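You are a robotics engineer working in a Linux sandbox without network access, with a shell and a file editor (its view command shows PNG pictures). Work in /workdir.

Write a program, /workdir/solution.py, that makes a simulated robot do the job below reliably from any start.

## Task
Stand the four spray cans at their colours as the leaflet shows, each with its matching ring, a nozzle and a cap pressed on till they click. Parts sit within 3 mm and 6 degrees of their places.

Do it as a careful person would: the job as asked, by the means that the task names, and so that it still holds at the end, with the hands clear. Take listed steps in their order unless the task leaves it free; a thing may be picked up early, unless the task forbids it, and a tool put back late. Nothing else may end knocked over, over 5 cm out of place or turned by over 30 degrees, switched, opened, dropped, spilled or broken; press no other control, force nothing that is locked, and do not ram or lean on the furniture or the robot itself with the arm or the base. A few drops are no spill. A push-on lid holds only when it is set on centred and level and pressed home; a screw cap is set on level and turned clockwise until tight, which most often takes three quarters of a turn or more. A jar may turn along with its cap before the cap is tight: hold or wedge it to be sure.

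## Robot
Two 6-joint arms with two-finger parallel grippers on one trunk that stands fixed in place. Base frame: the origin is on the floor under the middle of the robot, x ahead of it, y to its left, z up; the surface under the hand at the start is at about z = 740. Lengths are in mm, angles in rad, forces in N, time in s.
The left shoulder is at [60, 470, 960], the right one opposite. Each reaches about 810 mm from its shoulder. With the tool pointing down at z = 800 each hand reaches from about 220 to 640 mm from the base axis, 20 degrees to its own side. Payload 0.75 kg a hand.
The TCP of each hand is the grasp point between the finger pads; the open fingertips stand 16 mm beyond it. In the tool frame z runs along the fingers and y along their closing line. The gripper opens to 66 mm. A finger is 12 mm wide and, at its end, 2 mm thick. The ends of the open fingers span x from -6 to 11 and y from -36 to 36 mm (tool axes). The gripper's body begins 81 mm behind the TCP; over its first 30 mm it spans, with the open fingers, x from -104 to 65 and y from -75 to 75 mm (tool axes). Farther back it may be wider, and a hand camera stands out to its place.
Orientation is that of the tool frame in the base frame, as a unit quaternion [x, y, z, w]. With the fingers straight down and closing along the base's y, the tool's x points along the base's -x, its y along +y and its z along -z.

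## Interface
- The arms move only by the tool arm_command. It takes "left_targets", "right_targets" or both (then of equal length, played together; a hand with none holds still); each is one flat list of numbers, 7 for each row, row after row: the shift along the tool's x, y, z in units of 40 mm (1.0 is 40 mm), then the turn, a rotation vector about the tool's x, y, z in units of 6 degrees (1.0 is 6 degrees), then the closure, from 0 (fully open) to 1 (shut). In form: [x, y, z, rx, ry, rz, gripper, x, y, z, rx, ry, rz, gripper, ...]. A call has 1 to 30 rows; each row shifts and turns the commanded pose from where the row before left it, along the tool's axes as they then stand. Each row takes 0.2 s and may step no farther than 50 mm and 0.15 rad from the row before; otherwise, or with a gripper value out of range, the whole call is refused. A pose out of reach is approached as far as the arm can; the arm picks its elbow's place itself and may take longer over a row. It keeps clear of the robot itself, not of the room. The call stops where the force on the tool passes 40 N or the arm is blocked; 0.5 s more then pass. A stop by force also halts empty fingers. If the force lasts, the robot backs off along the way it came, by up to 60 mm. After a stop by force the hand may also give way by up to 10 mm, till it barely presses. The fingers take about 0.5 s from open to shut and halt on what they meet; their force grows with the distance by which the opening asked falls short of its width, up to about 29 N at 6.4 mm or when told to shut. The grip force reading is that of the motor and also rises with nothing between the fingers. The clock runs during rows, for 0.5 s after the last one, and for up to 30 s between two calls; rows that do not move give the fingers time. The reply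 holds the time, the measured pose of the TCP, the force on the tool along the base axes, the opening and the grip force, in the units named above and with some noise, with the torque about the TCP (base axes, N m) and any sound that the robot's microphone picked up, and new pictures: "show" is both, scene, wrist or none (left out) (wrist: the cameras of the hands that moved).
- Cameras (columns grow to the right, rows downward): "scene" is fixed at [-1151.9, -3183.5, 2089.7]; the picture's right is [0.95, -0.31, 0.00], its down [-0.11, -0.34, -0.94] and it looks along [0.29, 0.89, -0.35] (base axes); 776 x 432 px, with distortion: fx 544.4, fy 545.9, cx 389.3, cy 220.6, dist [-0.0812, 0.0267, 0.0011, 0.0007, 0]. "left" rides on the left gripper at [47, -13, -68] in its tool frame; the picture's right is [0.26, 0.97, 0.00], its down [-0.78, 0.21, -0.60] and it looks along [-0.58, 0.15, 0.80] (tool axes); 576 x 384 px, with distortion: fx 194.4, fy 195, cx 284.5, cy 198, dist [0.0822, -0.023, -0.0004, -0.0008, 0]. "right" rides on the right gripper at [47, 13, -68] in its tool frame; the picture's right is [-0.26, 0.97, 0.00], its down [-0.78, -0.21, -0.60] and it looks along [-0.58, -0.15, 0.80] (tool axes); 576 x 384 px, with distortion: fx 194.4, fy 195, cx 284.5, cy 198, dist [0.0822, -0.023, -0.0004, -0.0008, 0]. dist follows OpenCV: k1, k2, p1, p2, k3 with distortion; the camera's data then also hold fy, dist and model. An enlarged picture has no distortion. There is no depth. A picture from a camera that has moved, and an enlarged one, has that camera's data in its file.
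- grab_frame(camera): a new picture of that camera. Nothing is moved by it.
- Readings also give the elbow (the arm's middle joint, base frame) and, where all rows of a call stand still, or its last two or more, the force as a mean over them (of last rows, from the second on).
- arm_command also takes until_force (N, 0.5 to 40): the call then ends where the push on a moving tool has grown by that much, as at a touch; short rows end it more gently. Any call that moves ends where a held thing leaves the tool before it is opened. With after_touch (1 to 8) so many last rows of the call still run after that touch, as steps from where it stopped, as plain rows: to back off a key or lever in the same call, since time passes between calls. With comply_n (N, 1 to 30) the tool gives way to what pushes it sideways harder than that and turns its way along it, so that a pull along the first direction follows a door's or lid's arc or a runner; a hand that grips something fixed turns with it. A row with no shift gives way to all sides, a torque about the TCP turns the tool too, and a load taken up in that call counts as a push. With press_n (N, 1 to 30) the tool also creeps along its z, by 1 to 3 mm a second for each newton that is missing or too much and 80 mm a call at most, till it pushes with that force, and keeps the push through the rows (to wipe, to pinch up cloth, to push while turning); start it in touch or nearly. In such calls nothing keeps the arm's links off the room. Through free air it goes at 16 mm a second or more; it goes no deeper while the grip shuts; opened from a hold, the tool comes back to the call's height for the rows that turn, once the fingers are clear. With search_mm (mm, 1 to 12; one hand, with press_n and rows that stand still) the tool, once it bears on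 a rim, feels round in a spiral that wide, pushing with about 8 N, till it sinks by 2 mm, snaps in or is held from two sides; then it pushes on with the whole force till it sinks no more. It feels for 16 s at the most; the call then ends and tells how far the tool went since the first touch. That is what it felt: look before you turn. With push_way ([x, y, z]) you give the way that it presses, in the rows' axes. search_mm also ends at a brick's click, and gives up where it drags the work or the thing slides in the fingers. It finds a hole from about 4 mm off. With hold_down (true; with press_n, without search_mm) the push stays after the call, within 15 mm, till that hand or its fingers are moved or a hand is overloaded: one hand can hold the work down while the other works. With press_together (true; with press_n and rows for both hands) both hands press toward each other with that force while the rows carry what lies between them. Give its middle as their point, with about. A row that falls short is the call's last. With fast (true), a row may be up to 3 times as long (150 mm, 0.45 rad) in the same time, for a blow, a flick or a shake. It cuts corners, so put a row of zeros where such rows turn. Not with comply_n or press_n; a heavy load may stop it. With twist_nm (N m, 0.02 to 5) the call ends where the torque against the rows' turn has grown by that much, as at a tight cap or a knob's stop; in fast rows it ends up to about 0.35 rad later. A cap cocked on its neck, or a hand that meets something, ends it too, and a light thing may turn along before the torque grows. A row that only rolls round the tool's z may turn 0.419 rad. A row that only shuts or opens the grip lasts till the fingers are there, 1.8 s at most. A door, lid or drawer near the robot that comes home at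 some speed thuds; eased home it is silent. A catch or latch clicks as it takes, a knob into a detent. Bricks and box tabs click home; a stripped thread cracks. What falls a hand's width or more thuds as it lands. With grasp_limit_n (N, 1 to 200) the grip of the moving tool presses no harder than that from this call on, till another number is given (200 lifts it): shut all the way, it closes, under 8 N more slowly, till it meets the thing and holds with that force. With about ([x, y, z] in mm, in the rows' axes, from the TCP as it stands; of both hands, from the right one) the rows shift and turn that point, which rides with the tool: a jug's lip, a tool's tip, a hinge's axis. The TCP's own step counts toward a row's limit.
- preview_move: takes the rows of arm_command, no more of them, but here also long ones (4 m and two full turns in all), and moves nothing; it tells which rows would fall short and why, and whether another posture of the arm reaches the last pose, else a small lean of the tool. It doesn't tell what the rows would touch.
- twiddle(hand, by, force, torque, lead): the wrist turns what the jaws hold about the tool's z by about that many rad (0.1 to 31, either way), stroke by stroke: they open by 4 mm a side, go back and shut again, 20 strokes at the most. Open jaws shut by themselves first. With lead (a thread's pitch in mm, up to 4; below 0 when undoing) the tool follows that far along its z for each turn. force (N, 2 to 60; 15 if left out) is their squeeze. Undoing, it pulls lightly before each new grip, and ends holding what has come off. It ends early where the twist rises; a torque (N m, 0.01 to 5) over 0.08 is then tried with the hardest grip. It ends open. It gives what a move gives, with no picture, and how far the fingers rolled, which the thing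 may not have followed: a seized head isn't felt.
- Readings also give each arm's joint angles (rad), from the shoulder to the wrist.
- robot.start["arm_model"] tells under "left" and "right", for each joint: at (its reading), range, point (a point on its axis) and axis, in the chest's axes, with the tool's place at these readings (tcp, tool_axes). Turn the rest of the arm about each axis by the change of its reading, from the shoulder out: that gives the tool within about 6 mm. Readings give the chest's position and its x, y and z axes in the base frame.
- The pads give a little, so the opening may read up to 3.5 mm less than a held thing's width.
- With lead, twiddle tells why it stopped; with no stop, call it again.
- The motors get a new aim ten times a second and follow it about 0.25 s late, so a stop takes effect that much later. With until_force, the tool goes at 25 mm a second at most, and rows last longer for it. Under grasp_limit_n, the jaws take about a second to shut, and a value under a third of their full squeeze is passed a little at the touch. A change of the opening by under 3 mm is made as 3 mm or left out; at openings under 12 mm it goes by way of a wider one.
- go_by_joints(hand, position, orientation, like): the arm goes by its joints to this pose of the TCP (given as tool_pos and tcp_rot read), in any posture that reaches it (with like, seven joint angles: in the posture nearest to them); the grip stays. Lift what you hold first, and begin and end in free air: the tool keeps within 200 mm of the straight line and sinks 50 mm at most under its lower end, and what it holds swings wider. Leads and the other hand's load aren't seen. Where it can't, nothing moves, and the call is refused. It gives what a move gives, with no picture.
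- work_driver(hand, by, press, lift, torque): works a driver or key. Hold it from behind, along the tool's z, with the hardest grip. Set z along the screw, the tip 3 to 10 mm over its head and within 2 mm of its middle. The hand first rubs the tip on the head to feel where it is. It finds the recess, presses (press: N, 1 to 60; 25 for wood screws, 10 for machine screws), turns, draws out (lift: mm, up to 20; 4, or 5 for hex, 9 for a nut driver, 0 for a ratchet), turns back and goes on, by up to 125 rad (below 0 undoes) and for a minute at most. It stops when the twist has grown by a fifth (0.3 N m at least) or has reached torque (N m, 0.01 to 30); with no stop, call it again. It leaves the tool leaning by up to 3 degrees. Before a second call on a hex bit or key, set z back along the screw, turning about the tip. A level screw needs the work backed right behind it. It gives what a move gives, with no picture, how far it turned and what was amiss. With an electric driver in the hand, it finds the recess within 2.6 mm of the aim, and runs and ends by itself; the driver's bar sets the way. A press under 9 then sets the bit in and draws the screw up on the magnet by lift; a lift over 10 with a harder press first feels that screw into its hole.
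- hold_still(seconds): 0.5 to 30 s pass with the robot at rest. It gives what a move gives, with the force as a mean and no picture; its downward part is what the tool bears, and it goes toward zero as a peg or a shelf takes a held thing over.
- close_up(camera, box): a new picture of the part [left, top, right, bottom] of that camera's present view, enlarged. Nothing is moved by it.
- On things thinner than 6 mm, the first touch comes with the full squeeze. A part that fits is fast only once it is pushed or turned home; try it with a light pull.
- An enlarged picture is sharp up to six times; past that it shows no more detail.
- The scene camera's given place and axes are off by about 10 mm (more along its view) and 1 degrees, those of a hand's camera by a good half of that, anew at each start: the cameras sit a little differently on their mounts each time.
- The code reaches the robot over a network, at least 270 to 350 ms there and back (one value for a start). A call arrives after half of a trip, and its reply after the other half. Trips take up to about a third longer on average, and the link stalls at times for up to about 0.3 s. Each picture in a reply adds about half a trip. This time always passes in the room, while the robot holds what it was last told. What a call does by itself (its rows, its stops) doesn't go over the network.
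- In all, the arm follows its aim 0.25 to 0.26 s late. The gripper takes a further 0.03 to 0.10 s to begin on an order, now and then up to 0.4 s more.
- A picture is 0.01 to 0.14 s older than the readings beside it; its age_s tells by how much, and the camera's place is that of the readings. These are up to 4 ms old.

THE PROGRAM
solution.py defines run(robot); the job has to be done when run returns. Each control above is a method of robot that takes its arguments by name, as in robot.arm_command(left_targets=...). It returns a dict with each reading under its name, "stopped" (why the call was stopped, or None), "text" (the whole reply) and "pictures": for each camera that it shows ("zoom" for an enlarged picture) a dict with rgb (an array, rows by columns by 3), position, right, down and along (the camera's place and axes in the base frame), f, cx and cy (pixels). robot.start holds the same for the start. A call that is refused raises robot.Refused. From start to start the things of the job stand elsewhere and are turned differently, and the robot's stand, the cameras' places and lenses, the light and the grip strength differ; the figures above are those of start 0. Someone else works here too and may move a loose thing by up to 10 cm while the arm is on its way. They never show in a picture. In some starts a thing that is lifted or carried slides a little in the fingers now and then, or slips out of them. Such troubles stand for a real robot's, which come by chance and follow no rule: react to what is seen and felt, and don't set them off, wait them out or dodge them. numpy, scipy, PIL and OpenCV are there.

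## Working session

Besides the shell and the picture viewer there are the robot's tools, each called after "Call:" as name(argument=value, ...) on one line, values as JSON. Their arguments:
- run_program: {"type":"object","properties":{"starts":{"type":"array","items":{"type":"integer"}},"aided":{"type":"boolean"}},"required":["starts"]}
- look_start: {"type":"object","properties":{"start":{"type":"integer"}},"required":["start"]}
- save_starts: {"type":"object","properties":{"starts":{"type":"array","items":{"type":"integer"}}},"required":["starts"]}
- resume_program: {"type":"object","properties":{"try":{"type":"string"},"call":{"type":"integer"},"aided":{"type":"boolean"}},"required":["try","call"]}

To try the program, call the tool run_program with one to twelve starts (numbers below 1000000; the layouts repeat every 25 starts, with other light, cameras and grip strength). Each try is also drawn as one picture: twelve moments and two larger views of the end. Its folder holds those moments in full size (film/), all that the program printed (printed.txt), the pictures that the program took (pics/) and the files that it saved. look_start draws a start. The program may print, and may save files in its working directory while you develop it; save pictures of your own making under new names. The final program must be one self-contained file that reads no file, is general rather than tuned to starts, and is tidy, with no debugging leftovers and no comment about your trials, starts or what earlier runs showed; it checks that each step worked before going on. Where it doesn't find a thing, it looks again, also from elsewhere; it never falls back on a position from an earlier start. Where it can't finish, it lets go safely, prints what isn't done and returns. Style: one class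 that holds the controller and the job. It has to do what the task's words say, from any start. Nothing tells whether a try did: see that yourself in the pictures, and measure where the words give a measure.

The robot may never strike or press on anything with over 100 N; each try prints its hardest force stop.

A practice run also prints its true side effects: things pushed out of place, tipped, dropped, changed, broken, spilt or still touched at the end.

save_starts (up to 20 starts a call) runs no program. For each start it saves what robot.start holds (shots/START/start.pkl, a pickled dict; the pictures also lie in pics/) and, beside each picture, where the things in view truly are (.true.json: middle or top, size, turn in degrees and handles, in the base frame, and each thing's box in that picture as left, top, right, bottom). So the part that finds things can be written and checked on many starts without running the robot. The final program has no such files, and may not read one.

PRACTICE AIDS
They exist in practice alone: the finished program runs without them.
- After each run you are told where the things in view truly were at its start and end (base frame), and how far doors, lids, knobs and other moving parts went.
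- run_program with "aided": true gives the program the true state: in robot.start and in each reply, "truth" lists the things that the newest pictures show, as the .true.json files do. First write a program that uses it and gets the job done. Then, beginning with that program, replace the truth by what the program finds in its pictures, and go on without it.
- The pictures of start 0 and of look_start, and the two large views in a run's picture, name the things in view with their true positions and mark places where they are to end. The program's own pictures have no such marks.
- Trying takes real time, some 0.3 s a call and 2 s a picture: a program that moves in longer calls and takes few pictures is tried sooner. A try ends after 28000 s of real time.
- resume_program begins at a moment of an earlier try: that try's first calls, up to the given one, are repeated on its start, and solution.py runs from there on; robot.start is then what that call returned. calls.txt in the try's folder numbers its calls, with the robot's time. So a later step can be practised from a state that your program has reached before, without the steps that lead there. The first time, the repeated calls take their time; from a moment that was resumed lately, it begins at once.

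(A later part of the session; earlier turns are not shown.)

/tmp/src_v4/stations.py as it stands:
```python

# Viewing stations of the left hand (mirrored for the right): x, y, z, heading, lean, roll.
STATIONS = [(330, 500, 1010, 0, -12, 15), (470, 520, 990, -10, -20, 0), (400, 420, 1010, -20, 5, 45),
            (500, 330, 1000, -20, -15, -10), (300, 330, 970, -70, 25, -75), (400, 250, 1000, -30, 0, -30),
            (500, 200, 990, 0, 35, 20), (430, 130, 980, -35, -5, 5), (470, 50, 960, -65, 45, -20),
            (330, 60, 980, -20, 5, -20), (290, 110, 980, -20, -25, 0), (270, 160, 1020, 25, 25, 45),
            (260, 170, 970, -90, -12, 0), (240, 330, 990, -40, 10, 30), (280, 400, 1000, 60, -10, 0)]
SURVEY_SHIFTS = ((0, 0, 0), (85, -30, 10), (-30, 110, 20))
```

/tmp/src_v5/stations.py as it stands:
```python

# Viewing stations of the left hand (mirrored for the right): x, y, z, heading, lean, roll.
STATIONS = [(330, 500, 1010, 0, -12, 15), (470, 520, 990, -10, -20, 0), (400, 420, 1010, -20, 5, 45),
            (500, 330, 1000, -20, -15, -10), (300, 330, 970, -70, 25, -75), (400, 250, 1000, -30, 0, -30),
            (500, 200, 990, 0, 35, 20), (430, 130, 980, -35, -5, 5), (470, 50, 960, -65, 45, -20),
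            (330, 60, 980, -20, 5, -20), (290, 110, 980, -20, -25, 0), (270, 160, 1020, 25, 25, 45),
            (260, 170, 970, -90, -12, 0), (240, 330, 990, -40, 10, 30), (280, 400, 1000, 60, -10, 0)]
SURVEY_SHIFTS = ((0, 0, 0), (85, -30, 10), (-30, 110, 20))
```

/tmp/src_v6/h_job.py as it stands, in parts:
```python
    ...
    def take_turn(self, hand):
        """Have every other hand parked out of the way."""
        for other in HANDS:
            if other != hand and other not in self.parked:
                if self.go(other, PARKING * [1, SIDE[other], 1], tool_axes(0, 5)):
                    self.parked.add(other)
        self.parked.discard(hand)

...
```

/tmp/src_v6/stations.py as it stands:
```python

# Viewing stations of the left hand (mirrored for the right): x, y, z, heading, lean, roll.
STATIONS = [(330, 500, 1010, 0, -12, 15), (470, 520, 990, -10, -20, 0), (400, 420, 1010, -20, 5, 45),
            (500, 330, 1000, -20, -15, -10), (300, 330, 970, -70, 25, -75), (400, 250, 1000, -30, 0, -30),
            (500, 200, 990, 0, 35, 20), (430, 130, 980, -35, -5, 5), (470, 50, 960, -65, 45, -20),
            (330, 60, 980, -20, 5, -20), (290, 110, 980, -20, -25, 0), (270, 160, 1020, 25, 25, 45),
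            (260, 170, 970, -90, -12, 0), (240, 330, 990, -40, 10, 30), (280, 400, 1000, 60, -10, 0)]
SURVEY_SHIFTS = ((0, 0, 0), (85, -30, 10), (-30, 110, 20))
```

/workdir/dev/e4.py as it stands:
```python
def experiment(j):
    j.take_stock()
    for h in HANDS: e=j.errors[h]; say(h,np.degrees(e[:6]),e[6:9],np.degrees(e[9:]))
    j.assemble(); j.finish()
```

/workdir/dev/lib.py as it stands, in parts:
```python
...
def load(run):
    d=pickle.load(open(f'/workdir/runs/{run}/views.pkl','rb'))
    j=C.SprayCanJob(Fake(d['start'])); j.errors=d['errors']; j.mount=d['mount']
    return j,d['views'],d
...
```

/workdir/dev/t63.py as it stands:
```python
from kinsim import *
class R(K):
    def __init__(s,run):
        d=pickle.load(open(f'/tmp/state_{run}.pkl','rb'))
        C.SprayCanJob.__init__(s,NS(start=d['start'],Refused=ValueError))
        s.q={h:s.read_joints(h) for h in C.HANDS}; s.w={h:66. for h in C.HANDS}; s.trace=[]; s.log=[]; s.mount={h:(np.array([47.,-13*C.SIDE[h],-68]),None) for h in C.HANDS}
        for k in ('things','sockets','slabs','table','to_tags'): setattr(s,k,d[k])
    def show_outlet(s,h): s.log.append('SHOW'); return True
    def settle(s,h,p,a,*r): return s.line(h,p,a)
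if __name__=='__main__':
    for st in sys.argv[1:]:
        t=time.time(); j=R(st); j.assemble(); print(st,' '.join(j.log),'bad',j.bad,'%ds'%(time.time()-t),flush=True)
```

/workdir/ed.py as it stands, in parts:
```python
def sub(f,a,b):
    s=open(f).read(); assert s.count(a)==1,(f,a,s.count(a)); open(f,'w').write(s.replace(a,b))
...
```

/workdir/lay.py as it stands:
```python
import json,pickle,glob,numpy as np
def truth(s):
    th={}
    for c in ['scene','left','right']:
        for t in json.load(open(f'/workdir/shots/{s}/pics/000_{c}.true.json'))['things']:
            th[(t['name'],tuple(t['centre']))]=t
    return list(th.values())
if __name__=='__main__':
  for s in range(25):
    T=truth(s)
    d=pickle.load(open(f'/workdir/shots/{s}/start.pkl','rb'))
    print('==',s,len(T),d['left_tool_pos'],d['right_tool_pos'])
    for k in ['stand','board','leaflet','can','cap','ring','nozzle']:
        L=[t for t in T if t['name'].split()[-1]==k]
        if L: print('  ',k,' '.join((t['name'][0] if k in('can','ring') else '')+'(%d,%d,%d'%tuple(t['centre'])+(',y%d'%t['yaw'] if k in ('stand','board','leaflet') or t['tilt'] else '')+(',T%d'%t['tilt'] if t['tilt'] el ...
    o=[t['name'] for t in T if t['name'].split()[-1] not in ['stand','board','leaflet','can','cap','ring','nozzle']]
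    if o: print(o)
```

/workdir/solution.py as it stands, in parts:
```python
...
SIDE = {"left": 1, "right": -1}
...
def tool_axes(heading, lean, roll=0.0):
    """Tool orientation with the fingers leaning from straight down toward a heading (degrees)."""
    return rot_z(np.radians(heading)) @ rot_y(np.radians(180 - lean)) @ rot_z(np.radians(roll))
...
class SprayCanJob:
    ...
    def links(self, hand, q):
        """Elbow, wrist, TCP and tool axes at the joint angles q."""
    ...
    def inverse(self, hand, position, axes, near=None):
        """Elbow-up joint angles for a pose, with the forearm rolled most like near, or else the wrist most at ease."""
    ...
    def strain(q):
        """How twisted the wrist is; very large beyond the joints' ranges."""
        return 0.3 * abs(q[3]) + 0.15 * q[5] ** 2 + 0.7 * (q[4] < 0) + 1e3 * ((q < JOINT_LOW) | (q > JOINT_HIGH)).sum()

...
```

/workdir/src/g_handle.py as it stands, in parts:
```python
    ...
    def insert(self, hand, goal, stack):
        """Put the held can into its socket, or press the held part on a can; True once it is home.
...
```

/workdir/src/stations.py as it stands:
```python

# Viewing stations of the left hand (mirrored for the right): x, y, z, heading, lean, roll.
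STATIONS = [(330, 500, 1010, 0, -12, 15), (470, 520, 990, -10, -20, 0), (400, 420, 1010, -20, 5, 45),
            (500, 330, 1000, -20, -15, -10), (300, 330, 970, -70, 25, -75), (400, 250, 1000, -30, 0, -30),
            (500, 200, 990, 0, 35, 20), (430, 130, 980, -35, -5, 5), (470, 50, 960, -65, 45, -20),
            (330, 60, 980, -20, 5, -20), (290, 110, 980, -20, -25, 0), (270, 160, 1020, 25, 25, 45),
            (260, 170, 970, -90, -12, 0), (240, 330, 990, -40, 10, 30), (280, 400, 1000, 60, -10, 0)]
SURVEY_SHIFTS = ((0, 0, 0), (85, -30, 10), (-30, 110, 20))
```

```bash
cd /workdir; cat final.py; python3 final.py; grep -nE "note|rep\(|tell\(|truth|print|open\(|pickle|debug|TODO" solution.py; python3 - <<'E'
import ast,re
s=open('/workdir/solution.py').read(); t=ast.parse(s)
names=[n.name for n in ast.walk(t) if isinstance(n,(ast.FunctionDef,ast.ClassDef))]
names+=[x.id for n in t.body if isinstance(n,ast.Assign) for tg in n.targets for x in ast.walk(tg) if isinstance(x,ast.Name)]
names+=[a.asname or a.name for n in t.body if isinstance(n,(ast.Import,ast.ImportFrom)) for a in n.names]
print('used once:',[n for n in names if len(re.findall(r'\b'+re.escape(n)+r'\b',s))<2])
for f in ast.walk(t):
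    if isinstance(f,ast.FunctionDef):
        st={x.id for x in ast.walk(f) if isinstance(x,ast.Name) and isinstance(x.ctx,ast.Store)}|{a.arg for a in f.args.args}
        ld={x.id for x in ast.walk(f) if isinstance(x,ast.Name) and isinstance(x.ctx,ast.Load)}
        u=st-ld-{'_','self'}
        if u: print(f.name,u)
at=set(re.findall(r'self\.(\w+)',s))
print([a for a in at if len(re.findall(r'\b'+a+r'\b',s))<2])
E
```

```text
import glob,re,py_compile
files=sorted(glob.glob('src/a_*.py'))+['src/stations.py']+sorted(glob.glob('src/b_*.py'))+sorted(glob.glob('src/[c-z]_*.py'))
s=''.join(open(f).read() for f in files)
s=s.replace('''    def note(self, *words, **more):
        pass

''','')
s='\n'.join(l for l in s.split('\n') if not re.match(r'\s*self\.(note|rep|tell)\(',l))
s=re.sub(r'(?<=[^\n])\n(def |class )',r'\n\n\n\1',s)
open('solution.py','w').write(s)
py_compile.compile('solution.py',doraise=True)
print(len(s.split('\n')),'lines; long:',[(i+1,len(l)) for i,l in enumerate(s.split('\n')) if len(l)>120])
1471 lines; long: []
1458:        print("Not done: " + ", ".join(lacking) if lacking else "All four cans are complete.")
1468:        print("The robot refused a command:", refusal)
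used once: ['run', '__init__']
[]
```

Call:
run_program(starts=[40,43,44,46,48,49,50,51], aided=false)

```text
start 40: the program ran to its end; ended at 1402 s after 726 calls; force stops 0; side effects: none; picture: runs/030_start40/film.png
truly, at the start (base frame, mm): can stand middle [440.0, 0.0, 764.0], turned -90.0 degrees; red spray can middle [299.0, 243.0, 813.0], turned 93.0 degrees; yellow spray can middle [474.0, 352.0, 813.0], turned -136.0 degrees; green spray can middle [500.0, 272.0, 813.0], turned 75.0 degrees; blue spray can middle [358.0, 367.0, 813.0], turned -78.0 degrees; red colour ring middle [335.0, -41.0, 754.0], turned -90.0 degrees; white nozzle middle [258.0, 90.0, 755.0], turned -90.0 degrees; black safety cap middle [386.0, -262.0, 763.0], turned 12.0 degrees; yellow colour ring middle [335.0, 125.0, 754.0], turned -90.0 degrees; white nozzle middle [258.0, 30.0, 755.0], turned -90.0 degrees; black safety cap middle [398.0, -406.0, 759.0], turned -122.0 degrees; green colour ring middle [299.0, -172.0, 754.0], turned 117.0 degrees; white nozzle middle [258.0, -3.0, 755.0], turned 105.0 degrees; black safety cap middle [502.0, -213.0, 763.0], turned 152.0 degrees; blue colour ring middle [335.0, 42.0, 754.0], turned -90.0 degrees; white nozzle middle [258.0, -90.0, 755.0], turned -90.0 degrees
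truly, at the end (base frame, mm): can stand middle [440.0, 0.0, 764.0], turned -90.0 degrees; red spray can middle [449.0, 120.0, 823.0], turned 72.0 degrees; yellow spray can middle [449.0, 39.0, 823.0], turned -136.0 degrees; green spray can middle [450.0, -40.0, 823.0], turned 56.0 degrees; blue spray can middle [450.0, -121.0, 823.0], turned -132.0 degrees; red colour ring middle [449.0, 120.0, 870.0], turned -71.0 degrees; black safety cap middle [450.0, -40.0, 890.0], turned -18.0 degrees; yellow colour ring middle [449.0, 39.0, 870.0], turned -92.0 degrees; black safety cap middle [450.0, -121.0, 890.0], turned 11.0 degrees; green colour ring middle [450.0, -40.0, 870.0], turned 157.0 degrees; black safety cap middle [449.0, 39.0, 890.0], turned 123.0 degrees; blue colour ring middle [450.0, -121.0, 870.0], turned -110.0 degrees; black safety cap middle [449.0, 120.0, 890.0], turned -68.0 degrees
All four cans are complete.

start 43: the program ran to its end; ended at 1588 s after 804 calls; force stops 0; side effects: none; picture: runs/030_start43/film.png
truly, at the start (base frame, mm): can stand middle [490.0, -50.0, 764.0], turned -90.0 degrees; red spray can middle [383.0, 186.0, 813.0], turned -89.0 degrees; yellow spray can middle [509.0, 337.0, 813.0], turned -157.0 degrees; green spray can middle [537.0, 195.0, 813.0], turned 114.0 degrees; blue spray can middle [420.0, 311.0, 813.0], turned -124.0 degrees; red colour ring middle [357.0, -88.0, 754.0], turned -96.0 degrees; white nozzle middle [308.0, 40.0, 755.0], turned -90.0 degrees; black safety cap middle [402.0, -272.0, 763.0], turned -124.0 degrees; yellow colour ring middle [385.0, 75.0, 754.0], turned -90.0 degrees; white nozzle middle [336.0, -29.0, 755.0], turned 153.0 degrees; black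 safety cap middle [433.0, -407.0, 763.0], turned 47.0 degrees; green colour ring middle [385.0, -174.0, 754.0], turned -90.0 degrees; white nozzle middle [308.0, -80.0, 755.0], turned -90.0 degrees; black safety cap middle [528.0, -321.0, 763.0], turned 8.0 degrees; blue colour ring middle [385.0, -8.0, 754.0], turned -90.0 degrees; white nozzle middle [324.0, -141.0, 755.0], turned -19.0 degrees
truly, at the end (base frame, mm): can stand middle [491.0, -50.0, 764.0], turned -90.0 degrees; red spray can middle [501.0, 70.0, 823.0], turned -118.0 degrees; yellow spray can middle [501.0, -11.0, 823.0], turned -127.0 degrees; green spray can middle [500.0, -90.0, 823.0], turned 53.0 degrees; blue spray can middle [500.0, -170.0, 823.0], turned -173.0 degrees; black safety cap middle [500.0, -170.0, 890.0], turned 67.0 degrees; green colour ring middle [500.0, -90.0, 870.0], turned -92.0 degrees; blue colour ring middle [500.0, -170.0, 870.0], turned -118.0 degrees
All four cans are complete.

start 44: the program ran to its end; ended at 1561 s after 832 calls; force stops 0; side effects: none; picture: runs/030_start44/film.png
truly, at the start (base frame, mm): can stand middle [490.0, 50.0, 764.0], turned -90.0 degrees; red spray can middle [420.0, 295.0, 813.0], turned -90.0 degrees; yellow spray can middle [525.0, 409.0, 813.0], turned -67.0 degrees; green spray can middle [538.0, 294.0, 813.0], turned -116.0 degrees; blue spray can middle [443.0, 419.0, 813.0], turned -69.0 degrees; red colour ring middle [385.0, 9.0, 754.0], turned -90.0 degrees; white nozzle middle [308.0, 140.0, 755.0], turned -90.0 degrees; black safety cap middle [365.0, -175.0, 763.0], turned 34.0 degrees; yellow colour ring middle [334.0, 270.0, 754.0], turned 56.0 degrees; white nozzle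 middle [303.0, 58.0, 755.0], turned -44.0 degrees; black safety cap middle [420.0, -275.0, 763.0], turned -90.0 degrees; green colour ring middle [385.0, -74.0, 754.0], turned -90.0 degrees; white nozzle middle [308.0, 20.0, 755.0], turned -90.0 degrees; black safety cap middle [460.0, -199.0, 763.0], turned 138.0 degrees; blue colour ring middle [367.0, 110.0, 754.0], turned 64.0 degrees; white nozzle middle [308.0, -40.0, 755.0], turned -90.0 degrees
truly, at the end (base frame, mm): can stand middle [490.0, 50.0, 764.0], turned -90.0 degrees; red spray can middle [501.0, 170.0, 823.0], turned -112.0 degrees; yellow spray can middle [501.0, 89.0, 823.0], turned -78.0 degrees; green spray can middle [500.0, 10.0, 823.0], turned 163.0 degrees; blue spray can middle [500.0, -71.0, 823.0], turned -144.0 degrees; red colour ring middle [501.0, 170.0, 870.0], turned -67.0 degrees; black safety cap middle [500.0, -71.0, 890.0], turned 75.0 degrees; yellow colour ring middle [501.0, 89.0, 870.0], turned -3.0 degrees; black safety cap middle [501.0, 170.0, 890.0], turned -32.0 degrees; green colour ring middle [500.0, 10.0, 870.0], turned -81.0 degrees; black safety cap middle [500.0, 10.0, 890.0], turned -133.0 degrees; blue colour ring middle [500.0, -71.0, 870.0], turned 44.0 degrees; black safety cap middle [501.0, 89.0, 890.0], turned 154.0 degrees
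All four cans are complete.

start 46: the program ran to its end; ended at 1481 s after 747 calls; force stops 0; side effects: none; picture: runs/030_start46/film.png
truly, at the start (base frame, mm): can stand middle [440.0, -50.0, 764.0], turned -90.0 degrees; red spray can middle [370.0, 195.0, 813.0], turned -90.0 degrees; yellow spray can middle [468.0, 442.0, 766.0], turned -8.0 degrees; green spray can middle [526.0, 211.0, 813.0], turned -133.0 degrees; blue spray can middle [360.0, 335.0, 813.0], turned 58.0 degrees; red colour ring middle [347.0, -73.0, 754.0], turned 1.0 degrees; black safety cap middle [300.0, -314.0, 763.0], turned -114.0 degrees; yellow colour ring middle [293.0, 152.0, 754.0], turned -48.0 degrees; black safety cap middle [370.0, -375.0, 763.0], turned -90.0 degrees; green colour ring middle [311.0, -216.0, 754.0], turned -161.0 degrees; black safety cap middle [490.0, -265.0, 763.0], turned -163.0 degrees; blue colour ring middle [335.0, -8.0, 754.0], turned -90.0 degrees; black safety cap middle [458.0, -402.0, 763.0], turned -90.0 degrees; custom can board middle [370.0, -50.0, 744.0], turned -90.0 degrees; custom can leaflet middle [655.0, -103.0, 873.0], turned -91.0 degrees
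truly, at the end (base frame, mm): can stand middle [440.0, -50.0, 764.0], turned -90.0 degrees; red spray can middle [450.0, 70.0, 823.0], turned -99.0 degrees; yellow spray can middle [450.0, -11.0, 823.0], turned -73.0 degrees; green spray can middle [449.0, -90.0, 823.0], turned -163.0 degrees; blue spray can middle [449.0, -170.0, 823.0], turned -2.0 degrees; white nozzle middle [450.0, 70.0, 890.0], turned -91.0 degrees; black safety cap middle [450.0, 70.0, 890.0], turned -142.0 degrees; yellow colour ring middle [450.0, -11.0, 870.0], turned 13.0 degrees; white nozzle middle [450.0, -11.0, 890.0], turned -90.0 degrees; green colour ring middle [449.0, -90.0, 870.0], turned 140.0 degrees; black safety cap middle [450.0, -11.0, 890.0], turned -175.0 degrees; blue colour ring middle [449.0, -170.0, 870.0], turned -110.0 degrees; white nozzle middle [449.0, -170.0, 890.0], turned -91.0 degrees; black safety cap middle [449.0, -170.0, 890.0], turned -60.0 degrees
All four cans are complete.

start 48: the program ran to its end; ended at 1394 s after 690 calls; force stops 0; side effects: none; picture: runs/030_start48/film.png
truly, at the start (base frame, mm): can stand middle [488.0, -42.0, 764.0], turned -89.0 degrees; red spray can middle [438.0, 198.0, 813.0], turned -61.0 degrees; yellow spray can middle [376.0, 383.0, 805.0], turned 74.0 degrees; green spray can middle [547.0, 214.0, 813.0], turned 106.0 degrees; blue spray can middle [334.0, 235.0, 813.0], turned -62.0 degrees; red colour ring middle [383.0, -84.0, 754.0], turned -89.0 degrees; white nozzle middle [305.0, 46.0, 755.0], turned -89.0 degrees; black safety cap middle [329.0, -271.0, 763.0], turned 119.0 degrees; yellow colour ring middle [353.0, 126.0, 754.0], turned -49.0 degrees; white nozzle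 middle [305.0, -14.0, 755.0], turned -89.0 degrees; black safety cap middle [434.0, -356.0, 763.0], turned -89.0 degrees; green colour ring middle [384.0, -167.0, 754.0], turned -89.0 degrees; white nozzle middle [306.0, -74.0, 755.0], turned -89.0 degrees; black safety cap middle [472.0, -268.0, 763.0], turned -80.0 degrees; blue colour ring middle [382.0, -1.0, 754.0], turned -89.0 degrees; white nozzle middle [307.0, -134.0, 755.0], turned -89.0 degrees
truly, at the end (base frame, mm): can stand middle [487.0, -43.0, 764.0], turned -90.0 degrees; red spray can middle [496.0, 77.0, 823.0], turned -41.0 degrees; yellow spray can middle [496.0, -4.0, 823.0], turned 124.0 degrees; green spray can middle [497.0, -82.0, 823.0], turned 66.0 degrees; blue spray can middle [498.0, -163.0, 823.0], turned -73.0 degrees; white nozzle middle [496.0, 77.0, 890.0], turned -91.0 degrees; yellow colour ring middle [496.0, -4.0, 870.0], turned -50.0 degrees; white nozzle middle [496.0, -4.0, 890.0], turned -86.0 degrees; black safety cap middle [497.0, -82.0, 890.0], turned -18.0 degrees; green colour ring middle [497.0, -82.0, 870.0], turned -91.0 degrees; white nozzle middle [497.0, -82.0, 890.0], turned -90.0 degrees; black safety cap middle [496.0, -4.0, 890.0], turned -140.0 degrees; blue colour ring middle [498.0, -163.0, 870.0], turned -120.0 degrees; white nozzle middle [498.0, -163.0, 890.0], turned -90.0 degrees; black safety cap middle [498.0, -163.0, 890.0], turned -125.0 degrees
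All four cans are complete.

start 49: the program ran to its end; ended at 1325 s after 692 calls; force stops 0; side effects: none; picture: runs/030_start49/film.png
truly, at the start (base frame, mm): can stand middle [490.0, 100.0, 764.0], turned -90.0 degrees; red spray can middle [366.0, 299.0, 813.0], turned -56.0 degrees; yellow spray can middle [461.0, 465.0, 813.0], turned -63.0 degrees; green spray can middle [546.0, 349.0, 813.0], turned 95.0 degrees; blue spray can middle [345.0, 392.0, 813.0], turned 58.0 degrees; red colour ring middle [364.0, 40.0, 754.0], turned -114.0 degrees; white nozzle middle [308.0, 190.0, 755.0], turned -90.0 degrees; black safety cap middle [386.0, -145.0, 763.0], turned 24.0 degrees; yellow colour ring middle [385.0, 225.0, 754.0], turned -90.0 degrees; white nozzle middle [308.0, 130.0, 755.0], turned -90.0 degrees; black safety cap middle [437.0, -320.0, 755.0], turned -98.0 degrees; green colour ring middle [339.0, -54.0, 754.0], turned 157.0 degrees; white nozzle middle [308.0, 70.0, 755.0], turned -90.0 degrees; black safety cap middle [560.0, -119.0, 763.0], turned 0.0 degrees; blue colour ring middle [385.0, 142.0, 754.0], turned -90.0 degrees; white nozzle middle [308.0, 10.0, 755.0], turned -90.0 degrees
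truly, at the end (base frame, mm): can stand middle [491.0, 99.0, 764.0], turned -90.0 degrees; red spray can middle [502.0, 219.0, 823.0], turned -75.0 degrees; yellow spray can middle [502.0, 139.0, 823.0], turned -114.0 degrees; green spray can middle [502.0, 59.0, 823.0], turned 65.0 degrees; blue spray can middle [500.0, -21.0, 823.0], turned 110.0 degrees; red colour ring middle [502.0, 219.0, 870.0], turned -94.0 degrees; black safety cap middle [502.0, 59.0, 890.0], turned 76.0 degrees; yellow colour ring middle [502.0, 139.0, 870.0], turned -59.0 degrees; black safety cap middle [502.0, 219.0, 890.0], turned -72.0 degrees; green colour ring middle [502.0, 59.0, 870.0], turned 178.0 degrees; black safety cap middle [500.0, -21.0, 890.0], turned -19.0 degrees; blue colour ring middle [500.0, -21.0, 870.0], turned -153.0 degrees; black safety cap middle [502.0, 139.0, 890.0], turned 157.0 degrees
All four cans are complete.

start 50: the program ran to its end; ended at 1481 s after 742 calls; force stops 0; side effects: none; picture: runs/030_start50/film.png
truly, at the start (base frame, mm): can stand middle [550.0, -52.0, 764.0], turned -89.0 degrees; red spray can middle [425.0, 151.0, 813.0], turned 81.0 degrees; yellow spray can middle [531.0, 386.0, 805.0], turned 2.0 degrees; green spray can middle [559.0, 176.0, 813.0], turned 90.0 degrees; blue spray can middle [445.0, 259.0, 813.0], turned -10.0 degrees; red colour ring middle [445.0, -95.0, 754.0], turned -89.0 degrees; white nozzle middle [393.0, 15.0, 755.0], turned -21.0 degrees; black safety cap middle [503.0, -277.0, 763.0], turned 88.0 degrees; yellow colour ring middle [443.0, 71.0, 754.0], turned -89.0 degrees; white nozzle middle [367.0, -25.0, 755.0], turned -89.0 degrees; black safety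 cap middle [503.0, -465.0, 755.0], turned 21.0 degrees; green colour ring middle [434.0, -181.0, 754.0], turned 12.0 degrees; white nozzle middle [368.0, -85.0, 755.0], turned -89.0 degrees; black safety cap middle [636.0, -305.0, 763.0], turned -48.0 degrees; blue colour ring middle [461.0, -10.0, 754.0], turned 95.0 degrees; white nozzle middle [369.0, -145.0, 755.0], turned -89.0 degrees
truly, at the end (base frame, mm): can stand middle [549.0, -53.0, 764.0], turned -89.0 degrees; red spray can middle [556.0, 67.0, 823.0], turned 63.0 degrees; yellow spray can middle [557.0, -13.0, 823.0], turned -8.0 degrees; green spray can middle [559.0, -92.0, 823.0], turned 51.0 degrees; blue spray can middle [560.0, -173.0, 823.0], turned -50.0 degrees; black safety cap middle [557.0, -13.0, 890.0], turned 39.0 degrees; yellow colour ring middle [557.0, -13.0, 870.0], turned -78.0 degrees; black safety cap middle [560.0, -173.0, 890.0], turned 122.0 degrees; green colour ring middle [559.0, -92.0, 870.0], turned -28.0 degrees; blue colour ring middle [560.0, -173.0, 870.0], turned 75.0 degrees; white nozzle middle [560.0, -173.0, 890.0], turned -90.0 degrees; black safety cap middle [559.0, -92.0, 890.0], turned 38.0 degrees
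All four cans are complete.

start 51: the program ran to its end; ended at 1469 s after 770 calls; force stops 0; side effects: none; picture: runs/030_start51/film.png
truly, at the start (base frame, mm): can stand middle [490.0, 50.0, 764.0], turned -90.0 degrees; red spray can middle [462.0, 301.0, 813.0], turned 25.0 degrees; yellow spray can middle [535.0, 403.0, 813.0], turned -58.0 degrees; green spray can middle [552.0, 315.0, 813.0], turned -179.0 degrees; blue spray can middle [378.0, 363.0, 813.0], turned -72.0 degrees; red colour ring middle [385.0, 9.0, 754.0], turned -90.0 degrees; white nozzle middle [308.0, 140.0, 755.0], turned -90.0 degrees; black safety cap middle [400.0, -223.0, 763.0], turned 42.0 degrees; yellow colour ring middle [341.0, 250.0, 754.0], turned -39.0 degrees; white nozzle middle [326.0, 105.0, 755.0], turned -50.0 degrees; black safety cap middle [419.0, -308.0, 763.0], turned -5.0 degrees; green colour ring middle [370.0, -73.0, 754.0], turned -134.0 degrees; white nozzle middle [308.0, 20.0, 755.0], turned -90.0 degrees; black safety cap middle [503.0, -214.0, 763.0], turned 100.0 degrees; blue colour ring middle [385.0, 92.0, 754.0], turned -90.0 degrees; white nozzle middle [308.0, -40.0, 755.0], turned -90.0 degrees
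truly, at the end (base frame, mm): can stand middle [490.0, 50.0, 764.0], turned -90.0 degrees; red spray can middle [501.0, 169.0, 823.0], turned -6.0 degrees; yellow spray can middle [500.0, 89.0, 823.0], turned -90.0 degrees; green spray can middle [500.0, 9.0, 823.0], turned 91.0 degrees; blue spray can middle [500.0, -70.0, 823.0], turned -132.0 degrees; red colour ring middle [501.0, 169.0, 870.0], turned -71.0 degrees; white nozzle middle [501.0, 169.0, 890.0], turned -91.0 degrees; yellow colour ring middle [500.0, 89.0, 870.0], turned 9.0 degrees; black safety cap middle [501.0, 169.0, 890.0], turned 67.0 degrees; blue colour ring middle [500.0, -70.0, 870.0], turned -111.0 degrees
All four cans are complete.
```

```bash
cd /workdir; ls runs/030_start43 runs/030_start43/film; ls runs/030_start43/pics | tail -5; python3 -c "
from PIL import Image; import glob
for f in sorted(glob.glob('runs/030_start43/film/*'))[-3:]+['runs/030_start43/film.png']: print(f, Image.open(f).size)"; tail -5 runs/030_start43/calls.txt | cut -c1-300
```

```text
runs/030_start43:
calls.txt
film
film.png
pics
printed.txt
solution.py

runs/030_start43/film:
00_0s.png
01_42s.png
02_84s.png
03_152s.png
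04_241s.png
05_375s.png
06_577s.png
07_758s.png
08_937s.png
09_1096s.png
10_1351s.png
11_1588s.png
836_zoom.png
852_zoom.json
852_zoom.png
853_zoom.json
853_zoom.png
runs/030_start43/film/09_1096s.png (640, 400)
runs/030_start43/film/10_1351s.png (640, 400)
runs/030_start43/film/11_1588s.png (640, 400)
runs/030_start43/film.png (1280, 1000)
800 1579.7 s arm_command
801 1581.6 s arm_command
802 1584.0 s arm_command
803 1586.0 s arm_command
804 1588.3 s go_by_joints
```

View /workdir/runs/030_start43/film.png

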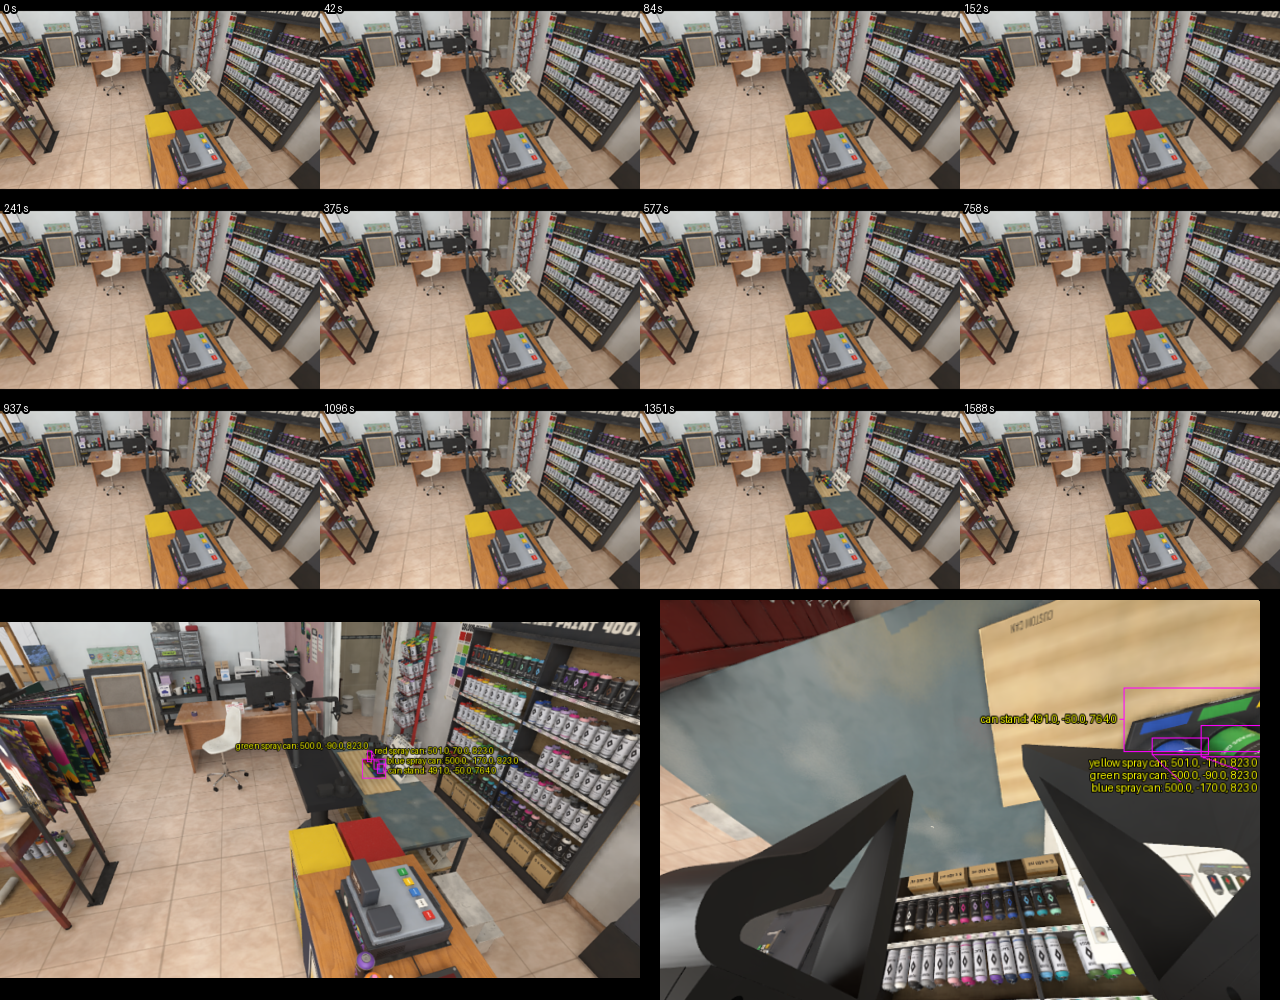

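```bash
cd /workdir; cat > dev/yaws.py <<'E'
import sys,re,pickle,numpy as np
sys.path.insert(0,'/workdir')
from lay import truth
E=[];D=[]
for r in sys.argv[1:]:
    try: L=open(r+'/log.txt').read(); d=pickle.load(open(r+'/views.pkl','rb'))
    except Exception: continue
    got={}; first={}
    S=[t for v in d['views'] for t in v.truth if t['name']=='can stand']
    sy=(S[-1]['yaw']+180)%180-180
    for v in d['views']:
        for t in v.truth:
            if t['name']=='white nozzle' and 889<t['centre'][2]<892 and abs(t['centre'][0]-S[-1]['centre'][0])<20:
                k=round((t['centre'][1]-S[-1]['centre'][1]+120)/80); got[k]=t['yaw']-sy; first.setdefault(k,t['yaw']-sy)
    print(r,sy,[(k,first[k],got[k]) for k in sorted(got)]); E+=got.values(); D+=[got[k]-first[k] for k in got]
E=np.array(E); print(len(E),E.mean(),E.std(),np.unique(E,return_counts=True),np.unique(D,return_counts=True))
E
python3 dev/yaws.py runs/02[5-9]_*
```

```text
runs/025_start16 -90.0 [(0, 2.0, 2.0), (1, 3.0, 3.0), (2, -1.0, -2.0), (3, 0.0, 0.0)]
runs/025_start18 -90.0 [(1, 0.0, 0.0), (2, 0.0, -1.0), (3, 0.0, -1.0)]
runs/025_start19 -90.0 [(0, 0.0, 0.0), (1, -2.0, -2.0), (2, -1.0, -1.0), (3, -1.0, -1.0)]
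runs/025_start2 -85.0 [(2, 177.0, 177.0), (3, 180.0, 180.0)]
runs/025_start20 -90.0 [(0, 0.0, 0.0), (1, 1.0, 1.0), (2, -1.0, -1.0), (3, -2.0, -1.0)]
runs/025_start7 -90.0 [(0, 1.0, 1.0), (1, 0.0, 0.0), (2, -1.0, -1.0), (3, 1.0, 1.0)]
runs/026_start2 -86.0 [(0, 181.0, 181.0), (1, 182.0, 181.0)]
runs/026_start22 -90.0 [(0, 1.0, 1.0), (1, 0.0, 0.0), (2, -2.0, -2.0)]
runs/026_start23 -89.0 [(0, 0.0, 0.0), (1, -1.0, -1.0), (2, 1.0, 0.0), (3, -1.0, -1.0)]
runs/026_start24 -90.0 [(0, 2.0, 2.0), (1, -2.0, -1.0), (2, 0.0, 0.0), (3, -1.0, -1.0)]
runs/027_start25 -89.0 [(0, 0.0, 0.0), (1, 0.0, 0.0), (2, 1.0, 1.0), (3, -1.0, -1.0)]
runs/027_start26 -90.0 [(0, 2.0, 2.0), (1, -1.0, -1.0), (2, 0.0, 0.0), (3, 0.0, 0.0)]
runs/027_start27 -85.0 [(0, 181.0, 181.0), (1, 181.0, 181.0), (2, 178.0, 178.0), (3, 180.0, 180.0)]
runs/027_start28 -89.0 [(2, 1.0, 1.0), (3, -1.0, -1.0)]
runs/027_start29 -91.0 [(0, 1.0, 1.0), (1, 0.0, 0.0), (2, 0.0, 0.0), (3, -1.0, -1.0)]
runs/027_start30 -92.0 [(0, 1.0, 1.0), (1, 0.0, 0.0), (2, 1.0, 1.0), (3, 1.0, 2.0)]
runs/027_start52 -85.0 [(0, 179.0, 179.0), (1, 181.0, 181.0), (2, 179.0, 179.0), (3, 181.0, 181.0)]
runs/028_start28 -89.0 [(0, -1.0, -1.0), (1, 0.0, 2.0), (2, 0.0, 1.0), (3, -1.0, -1.0)]
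runs/028_start29 -91.0 [(0, 1.0, 1.0), (1, 0.0, 0.0), (2, 0.0, 0.0), (3, 0.0, 0.0)]
runs/028_start31 -90.0 [(0, 1.0, 1.0), (1, -2.0, -2.0), (2, -1.0, -1.0), (3, -1.0, -1.0)]
runs/028_start32 -90.0 [(0, 0.0, 0.0), (1, 0.0, 0.0), (2, -1.0, -1.0), (3, -1.0, -1.0)]
runs/028_start33 -90.0 [(0, 0.0, 0.0), (1, -1.0, -1.0), (2, -1.0, -1.0), (3, -1.0, -1.0)]
runs/028_start35 -91.0 [(0, 1.0, 1.0), (1, 0.0, 0.0), (2, 0.0, 0.0), (3, 0.0, 0.0)]
runs/028_start36 -91.0 [(0, 1.0, 1.0), (1, 1.0, 1.0), (2, 2.0, 2.0), (3, -1.0, -1.0)]
runs/028_start37 -90.0 [(0, 1.0, 1.0), (1, 2.0, 2.0), (2, -2.0, -2.0), (3, -1.0, -1.0)]
runs/029_start38 -90.0 [(1, 1.0, 1.0), (2, 1.0, 1.0), (3, -1.0, -1.0)]
runs/029_start39 -89.0 [(0, 2.0, 2.0), (1, -1.0, -1.0), (2, 1.0, 1.0), (3, 0.0, 0.0)]
runs/029_start41 -90.0 [(0, 2.0, 2.0), (1, 1.0, 1.0), (2, -1.0, -1.0), (3, 0.0, 0.0)]
runs/029_start42 -90.0 [(0, 0.0, 0.0), (1, 1.0, 1.0), (2, 1.0, 1.0), (3, 0.0, 0.0)]
runs/029_start45 -90.0 [(0, 0.0, 0.0), (1, 2.0, 2.0), (2, -2.0, -2.0), (3, -2.0, -2.0)]
runs/029_start47 -90.0 [(0, 0.0, 0.0), (1, -1.0, -1.0), (2, -2.0, -2.0)]
runs/029_start53 -89.0 [(0, 0.0, 0.0), (1, -1.0, -1.0), (2, 3.0, 3.0), (3, -2.0, -2.0)]
runs/029_start60 -91.0 [(0, 0.0, 0.0), (1, 0.0, 0.0), (2, 2.0, 2.0), (3, -1.0, -1.0)]
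122 17.69672131147541 53.59270952135528 (array([ -2.,  -1.,   0.,   1.,   2.,   3., 177., 178., 179., 180., 181.]), array([ 9, 32, 34, 22, 11,  2,  1,  1,  2,  2,  6])) (array([-1.,  0.,  1.,  2.]), array([  5, 112,   4,   1]))
```

```bash
cd /workdir; cp solution.py /tmp/solution_030.py; cat > /tmp/e.py <<'E'
import sys; sys.path.insert(0,'/workdir')
from ed import *
sub('/workdir/src/h_job.py','''tool_axes(0, 5)):''','''tool_axes(-50 * SIDE[other], 10)):''')
sub('/workdir/src/h_job.py','''"""Have every other hand parked out of the way."""''','''"""Have every other hand parked out of the way, facing the work."""''')
E
python3 /tmp/e.py; cd dev; python3 - <<'E'
from t63 import *
j=R('028_start35')
for h in C.HANDS:
    for a in ((0,5),(-50*C.SIDE[h],10)):
        q=j.inverse(h,C.PARKING*[1,C.SIDE[h],1],C.tool_axes(*a)); print(h,a,q,j.strain(q),j.links(h,q)[:2])
E
cd ..; ./mk.sh dev/e4.py; rm -rf runs/02[1-4]_*
```

```text
left (0, 5) [ 0.05 -0.48  2.1  -0.    1.44  0.05] 0.0015765400430124191 (array([ -26.73,  465.92, 1253.27]), array([ 272.59,  480.  , 1238.94]))
left (-50, 10) [ 0.17 -0.49  2.11 -0.15  1.43  1.06] 0.2148035914157465 (array([ -27.32,  454.63, 1252.72]), array([ 267.71,  506.56, 1236.67]))
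right (0, 5) [-0.05 -0.48  2.1   0.    1.44 -0.05] 0.0015765400430124191 (array([ -26.73, -465.92, 1253.27]), array([ 272.59, -480.  , 1238.94]))
right (50, 10) [-0.17 -0.49  2.11  0.15  1.43 -1.06] 0.2148035914157465 (array([ -27.32, -454.63, 1252.72]), array([ 267.71, -506.56, 1236.67]))
```

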